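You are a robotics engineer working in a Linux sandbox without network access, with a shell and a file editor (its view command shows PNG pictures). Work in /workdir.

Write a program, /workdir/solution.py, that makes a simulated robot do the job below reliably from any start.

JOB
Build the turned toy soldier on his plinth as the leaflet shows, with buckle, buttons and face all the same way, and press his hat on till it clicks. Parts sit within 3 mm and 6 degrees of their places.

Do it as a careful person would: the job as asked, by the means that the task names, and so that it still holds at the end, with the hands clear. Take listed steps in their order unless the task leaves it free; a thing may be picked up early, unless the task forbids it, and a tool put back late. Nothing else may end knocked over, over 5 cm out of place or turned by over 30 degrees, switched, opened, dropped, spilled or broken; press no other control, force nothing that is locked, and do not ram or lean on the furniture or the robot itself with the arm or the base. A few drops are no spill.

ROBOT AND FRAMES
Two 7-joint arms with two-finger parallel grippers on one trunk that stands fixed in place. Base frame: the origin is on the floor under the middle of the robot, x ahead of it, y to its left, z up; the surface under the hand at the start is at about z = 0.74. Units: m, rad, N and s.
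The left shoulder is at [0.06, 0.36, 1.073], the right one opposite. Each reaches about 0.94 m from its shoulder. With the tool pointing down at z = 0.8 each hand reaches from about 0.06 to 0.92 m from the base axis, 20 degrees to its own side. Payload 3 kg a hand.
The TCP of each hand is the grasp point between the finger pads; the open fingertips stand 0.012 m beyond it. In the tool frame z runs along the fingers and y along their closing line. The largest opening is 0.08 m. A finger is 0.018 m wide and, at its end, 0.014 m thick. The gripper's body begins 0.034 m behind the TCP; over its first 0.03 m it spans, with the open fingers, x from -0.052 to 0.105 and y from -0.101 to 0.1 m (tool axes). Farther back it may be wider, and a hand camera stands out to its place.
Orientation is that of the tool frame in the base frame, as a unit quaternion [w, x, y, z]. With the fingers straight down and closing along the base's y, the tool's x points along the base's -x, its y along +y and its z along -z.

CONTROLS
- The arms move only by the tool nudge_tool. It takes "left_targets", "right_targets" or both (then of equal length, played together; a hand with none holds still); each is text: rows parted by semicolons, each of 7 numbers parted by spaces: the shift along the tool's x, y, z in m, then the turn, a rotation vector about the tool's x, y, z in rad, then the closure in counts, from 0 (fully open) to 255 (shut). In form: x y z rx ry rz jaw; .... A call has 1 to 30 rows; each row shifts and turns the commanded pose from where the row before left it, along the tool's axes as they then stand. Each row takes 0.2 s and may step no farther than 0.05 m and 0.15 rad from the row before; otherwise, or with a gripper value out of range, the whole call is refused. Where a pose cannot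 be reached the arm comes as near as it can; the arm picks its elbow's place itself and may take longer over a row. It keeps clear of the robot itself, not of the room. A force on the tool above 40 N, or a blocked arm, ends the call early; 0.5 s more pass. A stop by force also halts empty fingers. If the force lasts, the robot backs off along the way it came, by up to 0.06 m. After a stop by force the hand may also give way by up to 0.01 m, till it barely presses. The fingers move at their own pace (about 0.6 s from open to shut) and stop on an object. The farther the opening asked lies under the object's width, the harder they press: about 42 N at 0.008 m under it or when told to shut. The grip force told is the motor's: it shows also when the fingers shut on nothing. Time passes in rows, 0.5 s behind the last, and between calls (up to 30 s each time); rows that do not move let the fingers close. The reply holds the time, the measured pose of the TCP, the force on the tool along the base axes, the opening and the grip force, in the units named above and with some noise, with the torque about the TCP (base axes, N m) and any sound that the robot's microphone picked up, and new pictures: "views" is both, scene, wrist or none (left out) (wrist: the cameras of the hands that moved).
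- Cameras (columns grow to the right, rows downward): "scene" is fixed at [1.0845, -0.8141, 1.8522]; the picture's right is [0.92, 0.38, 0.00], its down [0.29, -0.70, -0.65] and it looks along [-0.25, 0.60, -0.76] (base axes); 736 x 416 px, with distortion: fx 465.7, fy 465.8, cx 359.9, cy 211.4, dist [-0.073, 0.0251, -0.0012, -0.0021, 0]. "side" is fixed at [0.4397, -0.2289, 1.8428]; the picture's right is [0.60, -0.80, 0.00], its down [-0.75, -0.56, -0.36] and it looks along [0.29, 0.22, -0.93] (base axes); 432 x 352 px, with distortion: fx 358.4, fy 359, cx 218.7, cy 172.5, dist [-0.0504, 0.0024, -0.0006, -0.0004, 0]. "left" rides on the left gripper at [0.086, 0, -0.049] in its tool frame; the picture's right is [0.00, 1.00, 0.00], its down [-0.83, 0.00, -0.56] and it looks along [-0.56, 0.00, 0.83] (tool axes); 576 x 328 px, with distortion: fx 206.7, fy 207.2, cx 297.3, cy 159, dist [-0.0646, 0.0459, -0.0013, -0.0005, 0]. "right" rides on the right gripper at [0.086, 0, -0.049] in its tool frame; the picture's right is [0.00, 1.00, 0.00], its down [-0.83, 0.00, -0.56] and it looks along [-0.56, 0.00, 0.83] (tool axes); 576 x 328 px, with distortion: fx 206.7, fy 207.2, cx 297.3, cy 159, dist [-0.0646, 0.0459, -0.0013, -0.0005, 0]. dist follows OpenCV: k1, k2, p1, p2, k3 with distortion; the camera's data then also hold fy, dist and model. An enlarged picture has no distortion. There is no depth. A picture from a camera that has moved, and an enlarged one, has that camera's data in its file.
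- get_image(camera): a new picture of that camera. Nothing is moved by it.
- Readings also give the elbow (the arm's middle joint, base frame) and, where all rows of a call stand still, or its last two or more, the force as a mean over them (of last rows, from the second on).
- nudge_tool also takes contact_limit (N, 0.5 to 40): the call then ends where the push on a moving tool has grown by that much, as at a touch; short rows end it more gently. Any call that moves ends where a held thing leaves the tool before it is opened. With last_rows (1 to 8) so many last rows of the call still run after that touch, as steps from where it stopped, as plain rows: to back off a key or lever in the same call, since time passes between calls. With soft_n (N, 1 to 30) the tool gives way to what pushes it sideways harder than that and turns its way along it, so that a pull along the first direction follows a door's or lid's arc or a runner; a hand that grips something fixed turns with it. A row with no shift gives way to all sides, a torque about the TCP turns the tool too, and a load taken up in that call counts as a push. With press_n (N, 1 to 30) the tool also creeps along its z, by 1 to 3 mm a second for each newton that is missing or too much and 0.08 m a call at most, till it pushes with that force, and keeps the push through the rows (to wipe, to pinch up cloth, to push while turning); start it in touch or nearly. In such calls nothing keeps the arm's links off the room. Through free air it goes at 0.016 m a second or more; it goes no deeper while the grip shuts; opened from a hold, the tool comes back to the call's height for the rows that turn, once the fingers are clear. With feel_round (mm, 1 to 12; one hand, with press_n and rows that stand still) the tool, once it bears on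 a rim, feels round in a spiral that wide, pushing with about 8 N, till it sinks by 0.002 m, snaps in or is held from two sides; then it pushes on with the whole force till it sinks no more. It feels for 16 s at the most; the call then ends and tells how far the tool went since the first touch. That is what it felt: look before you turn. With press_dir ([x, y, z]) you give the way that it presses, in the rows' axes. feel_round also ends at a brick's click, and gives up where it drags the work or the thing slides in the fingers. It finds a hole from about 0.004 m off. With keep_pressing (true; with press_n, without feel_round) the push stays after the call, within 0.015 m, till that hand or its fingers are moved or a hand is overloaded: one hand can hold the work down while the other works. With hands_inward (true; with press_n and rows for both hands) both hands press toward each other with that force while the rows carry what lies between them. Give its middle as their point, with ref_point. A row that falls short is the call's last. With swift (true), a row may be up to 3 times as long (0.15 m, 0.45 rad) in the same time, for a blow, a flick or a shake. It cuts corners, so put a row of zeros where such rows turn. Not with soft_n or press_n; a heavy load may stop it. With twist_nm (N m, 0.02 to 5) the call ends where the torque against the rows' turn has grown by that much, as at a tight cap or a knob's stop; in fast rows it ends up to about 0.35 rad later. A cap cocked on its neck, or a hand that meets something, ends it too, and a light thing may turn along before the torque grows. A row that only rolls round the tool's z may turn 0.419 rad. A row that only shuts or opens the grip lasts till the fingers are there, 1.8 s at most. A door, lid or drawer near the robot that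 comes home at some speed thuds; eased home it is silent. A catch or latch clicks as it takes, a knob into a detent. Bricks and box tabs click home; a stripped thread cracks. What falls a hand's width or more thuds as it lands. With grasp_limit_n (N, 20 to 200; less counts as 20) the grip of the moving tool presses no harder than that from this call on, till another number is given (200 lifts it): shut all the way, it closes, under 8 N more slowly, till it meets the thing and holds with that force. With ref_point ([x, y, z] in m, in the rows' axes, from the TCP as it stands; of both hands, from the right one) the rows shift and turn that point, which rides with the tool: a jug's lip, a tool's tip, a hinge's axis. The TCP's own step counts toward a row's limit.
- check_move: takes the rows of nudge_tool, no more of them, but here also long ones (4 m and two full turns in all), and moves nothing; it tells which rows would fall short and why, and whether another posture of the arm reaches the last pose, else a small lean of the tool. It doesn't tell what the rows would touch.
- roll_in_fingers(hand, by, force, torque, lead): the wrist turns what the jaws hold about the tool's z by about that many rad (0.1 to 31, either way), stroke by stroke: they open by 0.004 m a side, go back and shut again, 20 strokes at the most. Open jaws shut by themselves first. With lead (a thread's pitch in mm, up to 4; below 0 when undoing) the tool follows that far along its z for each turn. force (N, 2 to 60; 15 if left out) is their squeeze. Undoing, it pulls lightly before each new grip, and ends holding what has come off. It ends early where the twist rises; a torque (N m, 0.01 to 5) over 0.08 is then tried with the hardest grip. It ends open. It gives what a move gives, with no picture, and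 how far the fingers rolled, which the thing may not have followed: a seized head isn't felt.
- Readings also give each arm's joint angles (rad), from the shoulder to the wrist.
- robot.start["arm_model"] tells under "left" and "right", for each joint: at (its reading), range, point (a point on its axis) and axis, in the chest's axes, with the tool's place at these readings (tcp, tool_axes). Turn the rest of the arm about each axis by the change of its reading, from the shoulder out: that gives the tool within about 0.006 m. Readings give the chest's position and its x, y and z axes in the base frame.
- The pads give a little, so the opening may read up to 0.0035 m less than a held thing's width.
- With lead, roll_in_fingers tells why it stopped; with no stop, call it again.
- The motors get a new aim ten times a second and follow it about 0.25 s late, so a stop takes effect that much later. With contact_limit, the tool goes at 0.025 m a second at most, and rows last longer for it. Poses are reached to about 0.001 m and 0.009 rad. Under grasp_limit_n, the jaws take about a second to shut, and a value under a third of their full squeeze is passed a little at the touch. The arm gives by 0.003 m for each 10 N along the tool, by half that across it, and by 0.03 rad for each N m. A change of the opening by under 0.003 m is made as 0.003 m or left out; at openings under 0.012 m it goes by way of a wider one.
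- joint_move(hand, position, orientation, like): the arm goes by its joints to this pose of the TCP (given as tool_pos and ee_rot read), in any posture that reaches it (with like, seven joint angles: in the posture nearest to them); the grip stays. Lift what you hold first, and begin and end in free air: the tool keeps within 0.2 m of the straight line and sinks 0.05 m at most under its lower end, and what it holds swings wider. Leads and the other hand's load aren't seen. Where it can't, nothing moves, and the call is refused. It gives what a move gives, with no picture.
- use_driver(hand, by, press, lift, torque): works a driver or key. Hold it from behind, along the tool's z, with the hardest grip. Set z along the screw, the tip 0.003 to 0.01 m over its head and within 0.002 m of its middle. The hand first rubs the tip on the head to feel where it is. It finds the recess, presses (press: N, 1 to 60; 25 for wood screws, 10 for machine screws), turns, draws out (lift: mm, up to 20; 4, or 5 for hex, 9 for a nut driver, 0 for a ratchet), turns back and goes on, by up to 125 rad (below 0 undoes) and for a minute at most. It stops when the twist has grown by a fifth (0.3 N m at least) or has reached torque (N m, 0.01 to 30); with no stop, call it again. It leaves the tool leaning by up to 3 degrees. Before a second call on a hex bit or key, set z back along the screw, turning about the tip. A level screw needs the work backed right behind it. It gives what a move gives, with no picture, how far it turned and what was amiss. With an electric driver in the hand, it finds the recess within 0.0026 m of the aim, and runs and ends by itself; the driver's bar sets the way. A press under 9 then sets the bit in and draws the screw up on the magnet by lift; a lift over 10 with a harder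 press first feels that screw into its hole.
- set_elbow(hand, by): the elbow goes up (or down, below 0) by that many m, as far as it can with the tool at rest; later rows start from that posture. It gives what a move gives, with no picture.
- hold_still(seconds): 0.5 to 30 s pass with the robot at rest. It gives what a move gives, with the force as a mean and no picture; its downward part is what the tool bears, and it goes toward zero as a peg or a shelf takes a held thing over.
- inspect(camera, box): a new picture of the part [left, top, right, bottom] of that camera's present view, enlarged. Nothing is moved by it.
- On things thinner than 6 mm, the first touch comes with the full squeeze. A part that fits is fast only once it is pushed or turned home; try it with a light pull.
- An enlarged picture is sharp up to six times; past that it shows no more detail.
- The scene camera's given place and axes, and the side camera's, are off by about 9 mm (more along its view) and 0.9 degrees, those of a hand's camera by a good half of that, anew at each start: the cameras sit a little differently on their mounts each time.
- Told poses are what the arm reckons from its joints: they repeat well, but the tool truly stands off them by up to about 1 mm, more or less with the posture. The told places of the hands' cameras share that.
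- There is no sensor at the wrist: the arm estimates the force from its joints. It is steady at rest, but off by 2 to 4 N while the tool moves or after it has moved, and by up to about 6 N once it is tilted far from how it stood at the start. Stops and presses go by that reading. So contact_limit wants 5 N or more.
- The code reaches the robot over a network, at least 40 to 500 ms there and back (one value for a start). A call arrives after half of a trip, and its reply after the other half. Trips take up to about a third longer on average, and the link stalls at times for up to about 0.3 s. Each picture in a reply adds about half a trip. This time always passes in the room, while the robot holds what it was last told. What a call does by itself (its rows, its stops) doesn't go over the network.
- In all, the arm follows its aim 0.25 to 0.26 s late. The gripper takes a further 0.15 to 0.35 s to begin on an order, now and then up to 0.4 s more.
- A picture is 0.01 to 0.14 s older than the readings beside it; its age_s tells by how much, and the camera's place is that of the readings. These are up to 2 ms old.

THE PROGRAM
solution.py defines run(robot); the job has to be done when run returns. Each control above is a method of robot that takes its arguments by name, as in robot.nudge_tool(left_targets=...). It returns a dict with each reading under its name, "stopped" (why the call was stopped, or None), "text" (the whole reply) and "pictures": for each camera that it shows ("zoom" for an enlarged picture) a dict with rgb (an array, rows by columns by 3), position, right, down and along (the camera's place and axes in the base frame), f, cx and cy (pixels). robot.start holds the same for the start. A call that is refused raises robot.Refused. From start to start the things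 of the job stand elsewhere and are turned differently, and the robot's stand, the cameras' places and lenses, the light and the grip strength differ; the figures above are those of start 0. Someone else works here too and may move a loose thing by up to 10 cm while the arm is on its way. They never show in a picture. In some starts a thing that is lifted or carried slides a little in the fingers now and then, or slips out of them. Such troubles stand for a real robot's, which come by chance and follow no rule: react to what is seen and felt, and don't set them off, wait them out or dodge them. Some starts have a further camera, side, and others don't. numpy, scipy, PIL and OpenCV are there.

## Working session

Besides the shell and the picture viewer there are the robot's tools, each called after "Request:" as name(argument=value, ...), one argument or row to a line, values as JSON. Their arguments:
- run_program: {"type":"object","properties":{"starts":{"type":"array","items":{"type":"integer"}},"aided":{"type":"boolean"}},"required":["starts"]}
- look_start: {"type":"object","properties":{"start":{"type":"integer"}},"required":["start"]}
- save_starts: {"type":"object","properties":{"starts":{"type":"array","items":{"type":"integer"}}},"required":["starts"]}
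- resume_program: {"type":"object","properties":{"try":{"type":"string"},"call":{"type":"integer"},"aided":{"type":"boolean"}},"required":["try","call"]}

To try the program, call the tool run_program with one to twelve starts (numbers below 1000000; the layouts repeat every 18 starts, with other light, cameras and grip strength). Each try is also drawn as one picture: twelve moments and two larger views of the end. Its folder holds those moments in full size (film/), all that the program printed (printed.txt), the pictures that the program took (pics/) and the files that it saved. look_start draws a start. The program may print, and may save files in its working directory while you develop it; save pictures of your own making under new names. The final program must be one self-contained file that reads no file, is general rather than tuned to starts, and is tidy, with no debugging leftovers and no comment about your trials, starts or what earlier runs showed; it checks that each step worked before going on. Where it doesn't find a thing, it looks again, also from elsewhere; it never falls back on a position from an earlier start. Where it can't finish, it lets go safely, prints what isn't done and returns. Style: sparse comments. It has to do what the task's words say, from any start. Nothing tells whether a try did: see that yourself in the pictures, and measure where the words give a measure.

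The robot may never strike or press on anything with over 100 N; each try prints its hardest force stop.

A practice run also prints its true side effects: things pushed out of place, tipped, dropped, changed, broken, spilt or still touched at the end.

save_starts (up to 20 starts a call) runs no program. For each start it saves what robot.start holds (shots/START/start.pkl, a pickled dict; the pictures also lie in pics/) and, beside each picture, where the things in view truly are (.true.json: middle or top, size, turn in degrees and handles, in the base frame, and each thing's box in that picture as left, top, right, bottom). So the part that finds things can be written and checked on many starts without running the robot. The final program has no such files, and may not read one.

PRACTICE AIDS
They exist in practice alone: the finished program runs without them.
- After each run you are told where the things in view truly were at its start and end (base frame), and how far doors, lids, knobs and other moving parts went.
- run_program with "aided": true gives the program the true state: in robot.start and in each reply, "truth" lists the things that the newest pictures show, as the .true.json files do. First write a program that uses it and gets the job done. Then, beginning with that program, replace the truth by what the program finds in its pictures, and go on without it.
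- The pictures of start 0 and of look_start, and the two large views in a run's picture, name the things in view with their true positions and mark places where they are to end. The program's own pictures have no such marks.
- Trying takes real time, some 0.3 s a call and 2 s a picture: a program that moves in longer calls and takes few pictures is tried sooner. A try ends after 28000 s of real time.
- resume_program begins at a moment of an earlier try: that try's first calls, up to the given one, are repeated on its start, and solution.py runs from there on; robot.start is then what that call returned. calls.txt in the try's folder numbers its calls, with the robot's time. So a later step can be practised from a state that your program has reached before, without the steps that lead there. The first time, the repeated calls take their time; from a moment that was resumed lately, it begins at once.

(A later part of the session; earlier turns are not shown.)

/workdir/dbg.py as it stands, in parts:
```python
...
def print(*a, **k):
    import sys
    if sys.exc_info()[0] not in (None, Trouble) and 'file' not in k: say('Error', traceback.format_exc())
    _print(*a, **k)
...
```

View /workdir/v/ev_all.png

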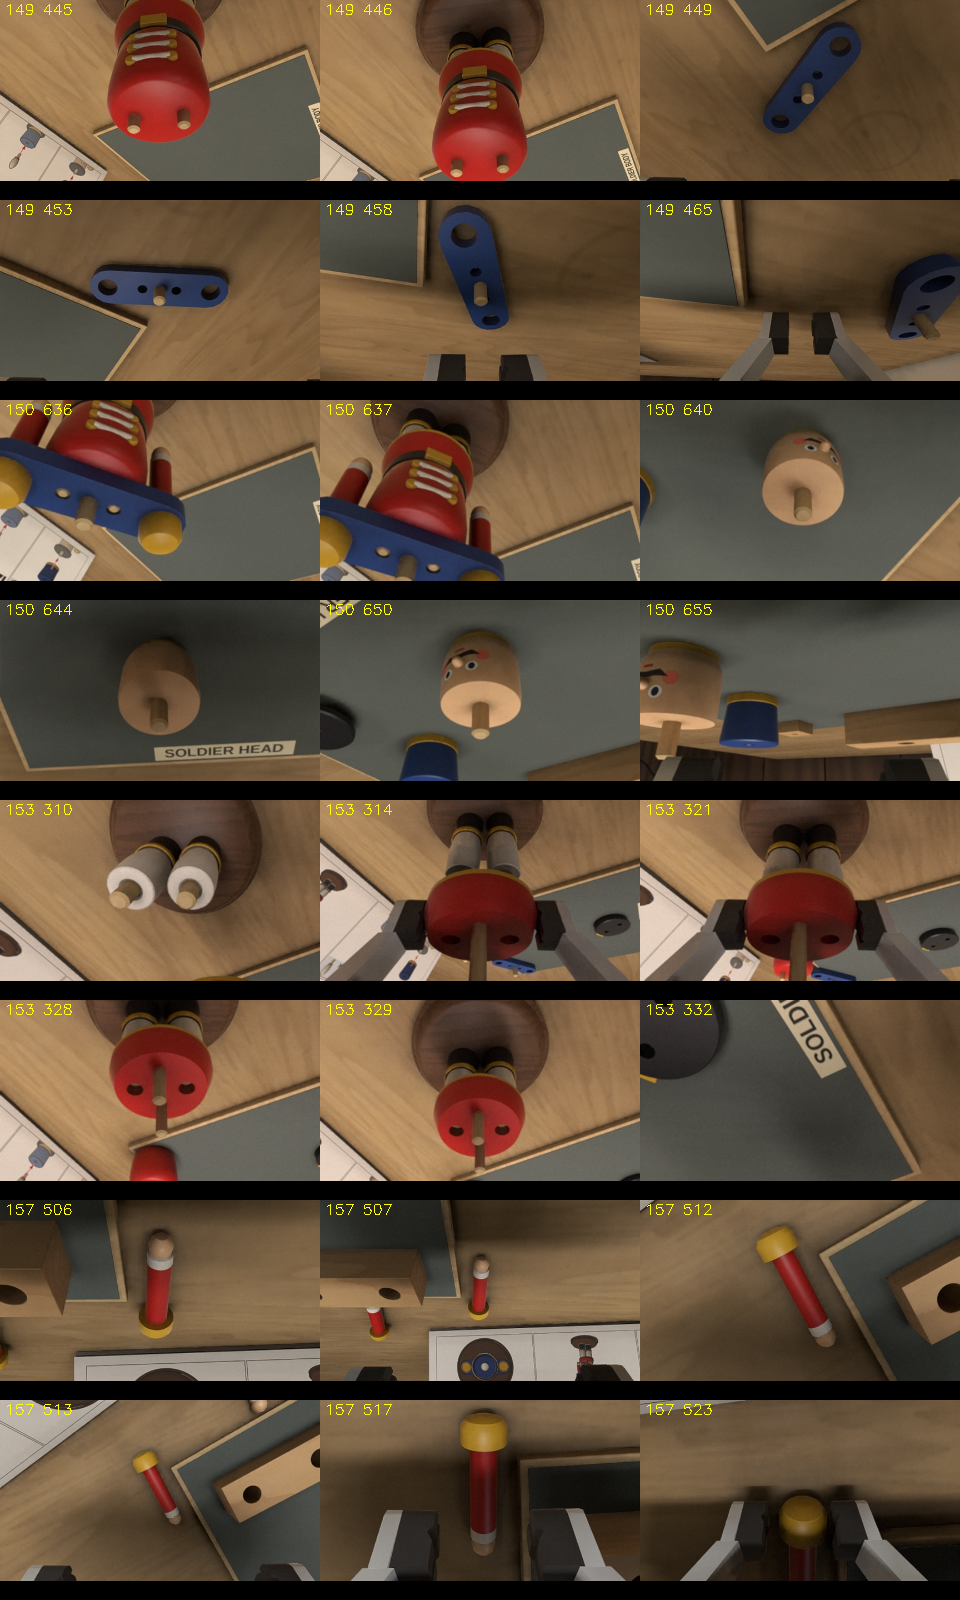

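Request:
run_program(
  starts=[158,159,160,161,162,163,164,165,166,167],
)

```text
start 158: the program ran to its end; ended at 1309 s after 826 calls; force stops 0; side effects: none; picture: runs/050_start158/film.png
truly, at the start (base frame, m): dowelled plinth middle [0.703, 0.0, 0.787], turned -109.0 degrees; boot middle [0.612, 0.113, 0.753], turned 117.0 degrees; trouser leg middle [0.66, 0.363, 0.766], turned -84.0 degrees; boot middle [0.632, 0.286, 0.762], turned 171.0 degrees; trouser leg middle [0.726, 0.392, 0.766], turned -116.0 degrees; coat skirt middle [0.73, 0.131, 0.765], turned 112.0 degrees; belt middle [0.699, 0.264, 0.753], turned 33.0 degrees; buttoned chest middle [0.867, 0.188, 0.774], turned -80.0 degrees; shoulder yoke middle [0.858, 0.291, 0.76], turned 30.0 degrees; arm middle [0.844, -0.193, 0.757], turned 80.0 degrees; arm middle [0.923, -0.423, 0.752], turned 75.0 degrees; painted head middle [0.57, -0.163, 0.765], turned 152.0 degrees; hat brim middle [0.675, -0.393, 0.759], turned -94.0 degrees; plume middle [0.757, -0.368, 0.768], turned -131.0 degrees; tall hat middle [0.7, -0.322, 0.766], turned 168.0 degrees; soldier body board middle [0.752, 0.272, 0.744], turned -94.0 degrees
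truly, at the end (base frame, m): dowelled plinth middle [0.703, -0.001, 0.787], turned -109.0 degrees; boot middle [0.698, -0.014, 0.775], turned 87.0 degrees; trouser leg middle [0.698, -0.014, 0.805], turned -49.0 degrees; boot middle [0.707, 0.012, 0.775], turned -148.0 degrees; trouser leg middle [0.707, 0.012, 0.805], turned -91.0 degrees; coat skirt middle [0.703, -0.001, 0.841], turned 71.0 degrees; belt middle [0.702, -0.002, 0.844], turned -109.0 degrees; buttoned chest middle [0.703, -0.002, 0.874], turned -109.0 degrees; shoulder yoke middle [0.703, -0.002, 0.902], turned 71.0 degrees; arm middle [0.715, 0.033, 0.876], turned -139.0 degrees; arm middle [0.691, -0.037, 0.876], turned -168.0 degrees; painted head middle [0.703, -0.002, 0.925], turned -110.0 degrees; hat brim middle [0.703, -0.003, 0.936], turned -84.0 degrees; plume middle [0.703, -0.002, 0.98], turned -120.0 degrees; tall hat middle [0.703, -0.002, 0.956], turned -153.0 degrees

start 159: the program ran to its end; ended at 1128 s after 776 calls; force stops 0; side effects: none; picture: runs/050_start159/film.png
truly, at the start (base frame, m): dowelled plinth middle [0.719, 0.031, 0.787], turned 142.0 degrees; boot middle [0.712, 0.263, 0.762], turned 133.0 degrees; trouser leg middle [0.662, 0.447, 0.751], turned -173.0 degrees; boot middle [0.645, 0.281, 0.762], turned -61.0 degrees; trouser leg middle [0.792, 0.285, 0.766], turned -143.0 degrees; coat skirt middle [0.753, 0.183, 0.768], turned 74.0 degrees; belt middle [0.74, 0.378, 0.753], turned 94.0 degrees; buttoned chest middle [0.838, 0.184, 0.774], turned 98.0 degrees; shoulder yoke middle [0.616, 0.422, 0.76], turned 87.0 degrees; arm middle [0.885, -0.352, 0.758], turned 173.0 degrees; arm middle [0.8, -0.172, 0.758],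 turned 97.0 degrees; painted head middle [0.567, -0.116, 0.765], turned 45.0 degrees; hat brim middle [0.681, -0.362, 0.759], turned -92.0 degrees; plume middle [0.808, -0.362, 0.768], turned 107.0 degrees; tall hat middle [0.754, -0.395, 0.766], turned -175.0 degrees; soldier body board middle [0.747, 0.294, 0.744], turned -89.0 degrees
truly, at the end (base frame, m): dowelled plinth middle [0.718, 0.032, 0.787], turned 141.0 degrees; boot middle [0.729, 0.024, 0.775], turned -137.0 degrees; trouser leg middle [0.708, 0.04, 0.805], turned -85.0 degrees; boot middle [0.708, 0.04, 0.775], turned 57.0 degrees; trouser leg middle [0.729, 0.024, 0.805], turned 136.0 degrees; coat skirt middle [0.719, 0.032, 0.841], turned -39.0 degrees; belt middle [0.719, 0.032, 0.844], turned -39.0 degrees; buttoned chest middle [0.719, 0.032, 0.874], turned -39.0 degrees; shoulder yoke middle [0.719, 0.032, 0.902], turned 141.0 degrees; arm middle [0.691, 0.055, 0.876], turned 63.0 degrees; arm middle [0.747, 0.01, 0.876], turned -158.0 degrees; painted head middle [0.719, 0.032, 0.925], turned -39.0 degrees; hat brim middle [0.719, 0.032, 0.936], turned -95.0 degrees; plume middle [0.719, 0.032, 0.98], turned 144.0 degrees; tall hat middle [0.719, 0.032, 0.956], turned -176.0 degrees

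start 160: the program ran to its end; ended at 1422 s after 826 calls; force stops 0; side effects: none; picture: runs/050_start160/film.png
truly, at the start (base frame, m): dowelled plinth middle [0.722, -0.023, 0.787], turned 171.0 degrees; boot middle [0.601, 0.12, 0.753], turned -23.0 degrees; trouser leg middle [0.615, 0.348, 0.766], turned 119.0 degrees; boot middle [0.617, 0.306, 0.762], turned 176.0 degrees; trouser leg middle [0.791, 0.318, 0.766], turned -77.0 degrees; coat skirt middle [0.695, 0.202, 0.768], turned -146.0 degrees; belt middle [0.728, 0.403, 0.749], turned 132.0 degrees; buttoned chest middle [0.835, 0.11, 0.771], turned -129.0 degrees; shoulder yoke middle [0.859, 0.385, 0.759], turned -104.0 degrees; arm middle [0.894, -0.169, 0.754], turned -175.0 degrees; arm middle [0.898, -0.358, 0.753], turned -128.0 degrees; painted head middle [0.575, -0.325, 0.765], turned -2.0 degrees; hat brim middle [0.672, -0.388, 0.759], turned -93.0 degrees; plume middle [0.842, -0.432, 0.768], turned -23.0 degrees; tall hat middle [0.836, -0.345, 0.766], turned 151.0 degrees; soldier head board middle [0.752, -0.308, 0.758], turned -93.0 degrees
truly, at the end (base frame, m): dowelled plinth middle [0.721, -0.023, 0.787], turned 171.0 degrees; boot middle [0.734, -0.025, 0.775], turned 71.0 degrees; trouser leg middle [0.707, -0.021, 0.805], turned 74.0 degrees; boot middle [0.707, -0.021, 0.775], turned 82.0 degrees; trouser leg middle [0.734, -0.025, 0.805], turned -78.0 degrees; coat skirt middle [0.721, -0.023, 0.841], turned 171.0 degrees; belt middle [0.721, -0.023, 0.844], turned -9.0 degrees; buttoned chest middle [0.721, -0.023, 0.874], turned -9.0 degrees; shoulder yoke middle [0.721, -0.023, 0.902], turned 171.0 degrees; arm middle [0.757,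 -0.028, 0.876], turned -112.0 degrees; arm middle [0.685, -0.017, 0.876], turned 72.0 degrees; painted head middle [0.72, -0.023, 0.925], turned -9.0 degrees; hat brim middle [0.721, -0.022, 0.936], turned -77.0 degrees; plume middle [0.72, -0.023, 0.98], turned 27.0 degrees; tall hat middle [0.72, -0.023, 0.956], turned -120.0 degrees

start 161: the program ran to its end; ended at 1289 s after 766 calls; force stops 0; side effects: none; picture: runs/050_start161/film.png
truly, at the start (base frame, m): dowelled plinth middle [0.715, 0.008, 0.787], turned 101.0 degrees; boot middle [0.579, 0.307, 0.753], turned 98.0 degrees; trouser leg middle [0.842, 0.505, 0.757], turned -32.0 degrees; boot middle [0.72, 0.445, 0.762], turned -128.0 degrees; trouser leg middle [0.828, 0.416, 0.766], turned -92.0 degrees; coat skirt middle [0.741, 0.294, 0.768], turned 55.0 degrees; belt middle [0.645, 0.498, 0.749], turned -152.0 degrees; buttoned chest middle [0.83, 0.246, 0.774], turned -141.0 degrees; shoulder yoke middle [0.861, 0.364, 0.76], turned 5.0 degrees; arm middle [0.809, -0.168, 0.758], turned -31.0 degrees; arm middle [0.819, -0.109, 0.758], turned -78.0 degrees; painted head middle [0.577, -0.328, 0.765], turned -128.0 degrees; hat brim middle [0.682, -0.321, 0.759], turned -88.0 degrees; plume middle [0.721, -0.256, 0.768], turned 166.0 degrees; tall hat middle [0.791, -0.356, 0.766], turned -117.0 degrees; soldier head board middle [0.754, -0.234, 0.758], turned -88.0 degrees
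truly, at the end (base frame, m): dowelled plinth middle [0.714, 0.007, 0.787], turned 101.0 degrees; boot middle [0.716, -0.006, 0.775], turned 24.0 degrees; trouser leg middle [0.711, 0.02, 0.805], turned -171.0 degrees; boot middle [0.712, 0.02, 0.775], turned -111.0 degrees; trouser leg middle [0.717, -0.006, 0.805], turned -86.0 degrees; coat skirt middle [0.715, 0.007, 0.841], turned 101.0 degrees; belt middle [0.715, 0.007, 0.844], turned -78.0 degrees; buttoned chest middle [0.715, 0.007, 0.874], turned -78.0 degrees; shoulder yoke middle [0.715, 0.007, 0.902], turned -79.0 degrees; arm middle [0.708, 0.043, 0.876], turned 156.0 degrees; arm middle [0.722, -0.028, 0.876], turned -173.0 degrees; painted head middle [0.715, 0.008, 0.925], turned -79.0 degrees; hat brim middle [0.715, 0.008, 0.936], turned -93.0 degrees; plume middle [0.715, 0.008, 0.98], turned -168.0 degrees; tall hat middle [0.715, 0.008, 0.956], turned -88.0 degrees

start 162: the program ran to its end; ended at 1219 s after 821 calls; force stops 0; side effects: none; picture: runs/050_start162/film.png
truly, at the start (base frame, m): dowelled plinth middle [0.694, 0.064, 0.787], turned 148.0 degrees; boot middle [0.618, 0.276, 0.762], turned -117.0 degrees; trouser leg middle [0.615, 0.342, 0.766], turned 70.0 degrees; boot middle [0.633, 0.473, 0.753], turned 121.0 degrees; trouser leg middle [0.82, 0.458, 0.751], turned 0.0 degrees; coat skirt middle [0.747, 0.203, 0.768], turned -88.0 degrees; belt middle [0.759, 0.39, 0.753], turned -120.0 degrees; buttoned chest middle [0.889, 0.418, 0.77], turned 75.0 degrees; shoulder yoke middle [0.734, 0.46, 0.751], turned -169.0 degrees; arm middle [0.895, -0.366, 0.749], turned 145.0 degrees; arm middle [0.795, -0.172, 0.758], turned -146.0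 degrees; painted head middle [0.652, -0.212, 0.774], turned 152.0 degrees; hat brim middle [0.657, -0.343, 0.759], turned -93.0 degrees; plume middle [0.82, -0.3, 0.768], turned 102.0 degrees; tall hat middle [0.757, -0.383, 0.766], turned 172.0 degrees; soldier body board middle [0.74, 0.303, 0.744], turned -90.0 degrees
truly, at the end (base frame, m): dowelled plinth middle [0.692, 0.064, 0.787], turned 145.0 degrees; boot middle [0.702, 0.057, 0.775], turned 179.0 degrees; trouser leg middle [0.702, 0.057, 0.805], turned 20.0 degrees; boot middle [0.68, 0.072, 0.775], turned -140.0 degrees; trouser leg middle [0.68, 0.072, 0.805], turned 175.0 degrees; coat skirt middle [0.692, 0.065, 0.841], turned 143.0 degrees; belt middle [0.692, 0.065, 0.844], turned -37.0 degrees; buttoned chest middle [0.692, 0.065, 0.874], turned -37.0 degrees; shoulder yoke middle [0.692, 0.065, 0.902], turned 143.0 degrees; arm middle [0.663, 0.087, 0.876], turned -172.0 degrees; arm middle [0.721, 0.043, 0.876], turned -157.0 degrees; painted head middle [0.692, 0.065, 0.925], turned -38.0 degrees; hat brim middle [0.692, 0.065, 0.936], turned -113.0 degrees; plume middle [0.691, 0.065, 0.98], turned -177.0 degrees; tall hat middle [0.692, 0.065, 0.956], turned -155.0 degrees

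start 163: the program ran to its end; ended at 1586 s after 1052 calls; force stops 0; side effects: none; picture: runs/050_start163/film.png
truly, at the start (base frame, m): dowelled plinth middle [0.744, -0.025, 0.787], turned -84.0 degrees; boot middle [0.582, 0.156, 0.762], turned -99.0 degrees; trouser leg middle [0.736, 0.334, 0.766], turned 140.0 degrees; boot middle [0.644, 0.244, 0.762], turned -95.0 degrees; trouser leg middle [0.671, 0.41, 0.751], turned 178.0 degrees; coat skirt middle [0.72, 0.191, 0.768], turned -83.0 degrees; belt middle [0.83, 0.404, 0.744], turned -110.0 degrees; buttoned chest middle [0.91, 0.269, 0.765], turned -32.0 degrees; shoulder yoke middle [0.743, 0.262, 0.76], turned 5.0 degrees; arm middle [0.92, -0.285, 0.748], turned -138.0 degrees; arm middle [0.942, -0.425, 0.748], turned -169.0 degrees; painted head middle [0.647, -0.251, 0.774], turned -57.0 degrees; hat brim middle [0.665, -0.393, 0.759], turned -90.0 degrees; plume middle [0.818, -0.466, 0.759], turned 93.0 degrees; tall hat middle [0.761, -0.429, 0.766], turned -41.0 degrees; soldier body board middle [0.721, 0.261, 0.744], turned -95.0 degrees
truly, at the end (base frame, m): dowelled plinth middle [0.745, -0.023, 0.787], turned -85.0 degrees; boot middle [0.746, -0.036, 0.775], turned -149.0 degrees; trouser leg middle [0.746, -0.037, 0.805], turned -80.0 degrees; boot middle [0.744, -0.01, 0.775], turned 60.0 degrees; trouser leg middle [0.744, -0.01, 0.805], turned -168.0 degrees; coat skirt middle [0.745, -0.023, 0.841], turned -85.0 degrees; belt middle [0.745, -0.024, 0.844], turned -85.0 degrees; buttoned chest middle [0.746, -0.023, 0.874], turned -85.0 degrees; shoulder yoke middle [0.746, -0.024, 0.902], turned 95.0 degrees; arm middle [0.743, 0.012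, 0.876], turned 124.0 degrees; arm middle [0.749, -0.06, 0.876], turned -56.0 degrees; painted head middle [0.747, -0.024, 0.925], turned -85.0 degrees; hat brim middle [0.747, -0.024, 0.936], turned -156.0 degrees; plume middle [0.747, -0.024, 0.98], turned 138.0 degrees; tall hat middle [0.747, -0.024, 0.956], turned -160.0 degrees
Looking again: the part has slipped out of the fingers
The face may not look the way of buckle and buttons.

start 164: the program ran to its end; ended at 1283 s after 790 calls; force stops 0; side effects: none; picture: runs/050_start164/film.png
truly, at the start (base frame, m): dowelled plinth middle [0.724, -0.02, 0.787], turned -90.0 degrees; boot middle [0.641, 0.154, 0.762], turned -63.0 degrees; trouser leg middle [0.767, 0.341, 0.766], turned 116.0 degrees; boot middle [0.637, 0.235, 0.762], turned 149.0 degrees; trouser leg middle [0.638, 0.421, 0.757], turned -114.0 degrees; coat skirt middle [0.727, 0.163, 0.768], turned -87.0 degrees; belt middle [0.758, 0.273, 0.753], turned -115.0 degrees; buttoned chest middle [0.904, 0.244, 0.765], turned -95.0 degrees; shoulder yoke middle [0.855, 0.354, 0.76], turned -163.0 degrees; arm middle [0.93, -0.306, 0.748], turned -122.0 degrees; arm middle [0.857, -0.184, 0.755], turned -167.0 degrees; painted head middle [0.611, -0.177, 0.774], turned -41.0 degrees; hat brim middle [0.665, -0.393, 0.759], turned -90.0 degrees; plume middle [0.753, -0.327, 0.768], turned 81.0 degrees; tall hat middle [0.777, -0.377, 0.766], turned -114.0 degrees; soldier head board middle [0.74, -0.308, 0.758], turned -90.0 degrees
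truly, at the end (base frame, m): dowelled plinth middle [0.722, -0.019, 0.787], turned -90.0 degrees; boot middle [0.722, -0.033, 0.775], turned -106.0 degrees; trouser leg middle [0.722, -0.033, 0.805], turned 127.0 degrees; boot middle [0.722, -0.006, 0.775], turned -116.0 degrees; trouser leg middle [0.722, -0.006, 0.805], turned 137.0 degrees; coat skirt middle [0.723, -0.02, 0.841], turned -90.0 degrees; belt middle [0.723, -0.02, 0.844], turned -90.0 degrees; buttoned chest middle [0.723, -0.02, 0.874], turned -91.0 degrees; shoulder yoke middle [0.723, -0.02, 0.902], turned -91.0 degrees; arm middle [0.724, 0.016, 0.876], turned 25.0 degrees; arm middle [0.723, -0.057, 0.876], turned -175.0 degrees; painted head middle [0.723, -0.02, 0.925], turned -93.0 degrees; hat brim middle [0.723, -0.02, 0.936], turned -23.0 degrees; plume middle [0.723, -0.02, 0.98], turned 80.0 degrees; tall hat middle [0.723, -0.02, 0.956], turned -58.0 degrees

start 165: the program ran to its end; ended at 1407 s after 863 calls; force stops 0; side effects: none; picture: runs/050_start165/film.png
truly, at the start (base frame, m): dowelled plinth middle [0.732, -0.019, 0.787], turned -50.0 degrees; boot middle [0.606, 0.31, 0.762], turned -165.0 degrees; trouser leg middle [0.846, 0.258, 0.766], turned 65.0 degrees; boot middle [0.59, 0.39, 0.751], turned -98.0 degrees; trouser leg middle [0.864, 0.418, 0.751], turned -15.0 degrees; coat skirt middle [0.593, 0.1, 0.759], turned -123.0 degrees; belt middle [0.743, 0.396, 0.753], turned 110.0 degrees; buttoned chest middle [0.79, 0.163, 0.774], turned 57.0 degrees; shoulder yoke middle [0.8, 0.332, 0.76], turned -104.0 degrees; arm middle [0.869, -0.293, 0.757], turned 6.0 degrees; arm middle [0.904, -0.195, 0.748], turned -156.0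 degrees; painted head middle [0.574, -0.361, 0.765], turned -40.0 degrees; hat brim middle [0.665, -0.393, 0.759], turned -90.0 degrees; plume middle [0.789, -0.321, 0.768], turned 169.0 degrees; tall hat middle [0.843, -0.426, 0.766], turned 23.0 degrees; soldier head board middle [0.74, -0.308, 0.758], turned -90.0 degrees
truly, at the end (base frame, m): dowelled plinth middle [0.731, -0.02, 0.787], turned -52.0 degrees; boot middle [0.74, -0.03, 0.775], turned -109.0 degrees; trouser leg middle [0.74, -0.03, 0.805], turned 107.0 degrees; boot middle [0.723, -0.009, 0.775], turned 77.0 degrees; trouser leg middle [0.723, -0.009, 0.805], turned 30.0 degrees; coat skirt middle [0.732, -0.02, 0.841], turned 129.0 degrees; belt middle [0.731, -0.02, 0.844], turned -51.0 degrees; buttoned chest middle [0.731, -0.02, 0.874], turned -50.0 degrees; shoulder yoke middle [0.731, -0.02, 0.902], turned -49.0 degrees; arm middle [0.707, 0.008, 0.876], turned 2.0 degrees; arm middle [0.755, -0.047, 0.876], turned 14.0 degrees; painted head middle [0.732, -0.02, 0.925], turned -49.0 degrees; hat brim middle [0.731, -0.02, 0.936], turned -27.0 degrees; plume middle [0.732, -0.02, 0.98], turned -144.0 degrees; tall hat middle [0.732, -0.02, 0.956], turned 68.0 degrees
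Looking again: the belt has moved

start 166: the program ran to its end; ended at 1317 s after 836 calls; force stops 0; side effects: none; picture: runs/050_start166/film.png
truly, at the start (base frame, m): dowelled plinth middle [0.728, 0.097, 0.787], turned 162.0 degrees; boot middle [0.698, 0.25, 0.762], turned 119.0 degrees; trouser leg middle [0.617, 0.377, 0.766], turned -5.0 degrees; boot middle [0.651, 0.527, 0.753], turned 110.0 degrees; trouser leg middle [0.622, 0.497, 0.751], turned -177.0 degrees; coat skirt middle [0.584, 0.246, 0.765], turned 151.0 degrees; belt middle [0.736, 0.402, 0.753], turned -4.0 degrees; buttoned chest middle [0.827, 0.229, 0.774], turned -37.0 degrees; shoulder yoke middle [0.818, 0.503, 0.757], turned 116.0 degrees; arm middle [0.874, -0.159, 0.757], turned 171.0 degrees; arm middle [0.854, -0.061, 0.754], turned 156.0 degrees; painted head middle [0.61, -0.366, 0.765], turned 139.0 degrees; hat brim middle [0.665, -0.293, 0.759], turned -90.0 degrees; plume middle [0.723, -0.387, 0.747], turned 117.0 degrees; tall hat middle [0.828, -0.33, 0.766], turned -81.0 degrees; soldier body board middle [0.734, 0.342, 0.744], turned -90.0 degrees
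truly, at the end (base frame, m): dowelled plinth middle [0.728, 0.096, 0.787], turned 162.0 degrees; boot middle [0.741, 0.092, 0.775], turned 137.0 degrees; trouser leg middle [0.741, 0.092, 0.805], turned -53.0 degrees; boot middle [0.715, 0.101, 0.775], turned -74.0 degrees; trouser leg middle [0.715, 0.101, 0.805], turned 174.0 degrees; coat skirt middle [0.728, 0.096, 0.841], turned 162.0 degrees; belt middle [0.729, 0.096, 0.844], turned -19.0 degrees; buttoned chest middle [0.729, 0.096, 0.874], turned -19.0 degrees; shoulder yoke middle [0.729, 0.096, 0.902], turned 161.0 degrees; arm middle [0.694, 0.107, 0.876], turned 147.0 degrees; arm middle [0.763, 0.084, 0.876], turned 177.0 degrees; painted head middle [0.729, 0.095, 0.925], turned -18.0 degrees; hat brim middle [0.729, 0.095, 0.936], turned -43.0 degrees; plume middle [0.729, 0.095, 0.98], turned 75.0 degrees; tall hat middle [0.729, 0.095, 0.956], turned -89.0 degrees

start 167: the program ran to its end; ended at 1569 s after 992 calls; force stops 0; side effects: none; picture: runs/050_start167/film.png
truly, at the start (base frame, m): dowelled plinth middle [0.707, -0.02, 0.787], turned 158.0 degrees; boot middle [0.574, 0.195, 0.753], turned -12.0 degrees; trouser leg middle [0.861, 0.303, 0.766], turned -107.0 degrees; boot middle [0.624, 0.337, 0.762], turned 93.0 degrees; trouser leg middle [0.635, 0.397, 0.757], turned -94.0 degrees; coat skirt middle [0.6, 0.115, 0.765], turned 114.0 degrees; belt middle [0.758, 0.323, 0.753], turned -118.0 degrees; buttoned chest middle [0.827, 0.196, 0.774], turned 3.0 degrees; shoulder yoke middle [0.864, 0.399, 0.751], turned -153.0 degrees; arm middle [0.889, -0.33, 0.755], turned -79.0 degrees; arm middle [0.897, -0.371, 0.753], turned -122.0 degrees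; painted head middle [0.566, -0.2, 0.765], turned 33.0 degrees; hat brim middle [0.674, -0.39, 0.759], turned -88.0 degrees; plume middle [0.787, -0.43, 0.768], turned 28.0 degrees; tall hat middle [0.787, -0.298, 0.766], turned 169.0 degrees; soldier head board middle [0.746, -0.303, 0.758], turned -88.0 degrees
truly, at the end (base frame, m): dowelled plinth middle [0.706, -0.021, 0.787], turned 158.0 degrees; boot middle [0.719, -0.026, 0.775], turned 59.0 degrees; trouser leg middle [0.718, -0.026, 0.805], turned 139.0 degrees; boot middle [0.693, -0.016, 0.775], turned 105.0 degrees; trouser leg middle [0.693, -0.016, 0.805], turned -147.0 degrees; coat skirt middle [0.706, -0.021, 0.841], turned 157.0 degrees; belt middle [0.705, -0.021, 0.844], turned -23.0 degrees; buttoned chest middle [0.705, -0.021, 0.874], turned -22.0 degrees; shoulder yoke middle [0.705, -0.021, 0.902], turned 158.0 degrees; arm middle [0.671, -0.007, 0.876], turned -126.0 degrees; arm middle [0.739, -0.034, 0.876], turned 170.0 degrees; painted head middle [0.705, -0.021, 0.925], turned -22.0 degrees; hat brim middle [0.705, -0.021, 0.936], turned -48.0 degrees; plume middle [0.705, -0.021, 0.98], turned 44.0 degrees; tall hat middle [0.705, -0.021, 0.956], turned -176.0 degrees
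Looking again: the part has slipped out of the fingers
Looking again: the part has slipped out of the fingers
Looking again: the yoke has moved
```

```bash
cd /workdir && cat > t_last.py <<'E'
import sys, json, glob, os, numpy as np, cv2
s,a,b=sys.argv[1],int(sys.argv[2]),int(sys.argv[3])
fs=sorted(glob.glob(f'runs/{s}/pics/*_zoom.json'),key=lambda f:int(os.path.basename(f).split('_')[0]))
print(len(fs))
ims=[]
for f in fs[a:(b or None)]:
    im=cv2.imread(f[:-5]+'.png'); im=cv2.resize(im,(300,int(300*im.shape[0]/im.shape[1])))
    c=np.zeros((172,300,3),np.uint8); h=min(172,im.shape[0]); c[:h]=im[:h]
    cv2.putText(c,os.path.basename(f).split('_')[0],(4,14),0,0.5,(0,255,255),1)
    ims.append(c)
while len(ims)%5: ims.append(ims[0]*0)
cv2.imwrite('v/o.png',np.vstack([np.hstack(ims[i:i+5]) for i in range(0,len(ims),5)]))
E
python3 t_last.py 050_start163 -40 0
```

```text
237
```

View /workdir/v/o.png

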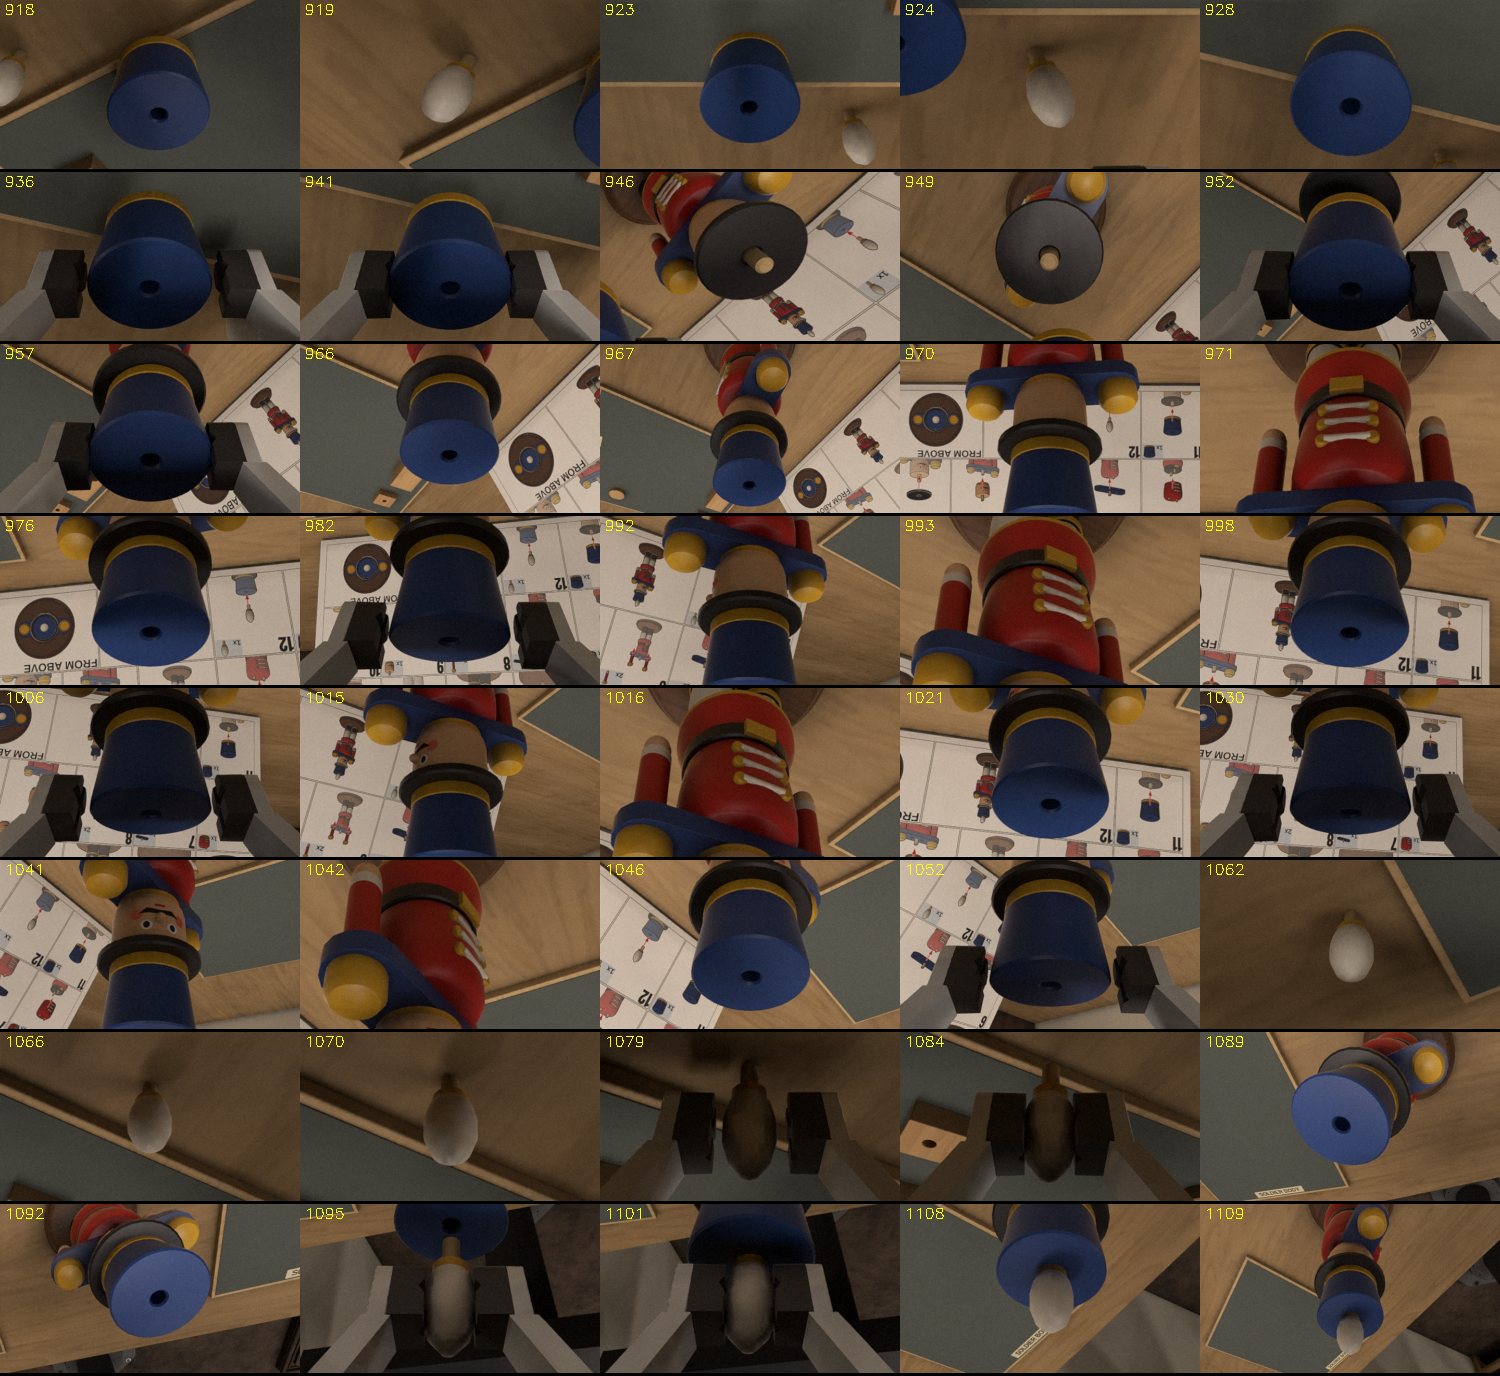

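```bash
cd /workdir && python3 t_last.py 050_start163 -90 -40
```

```text
237
```

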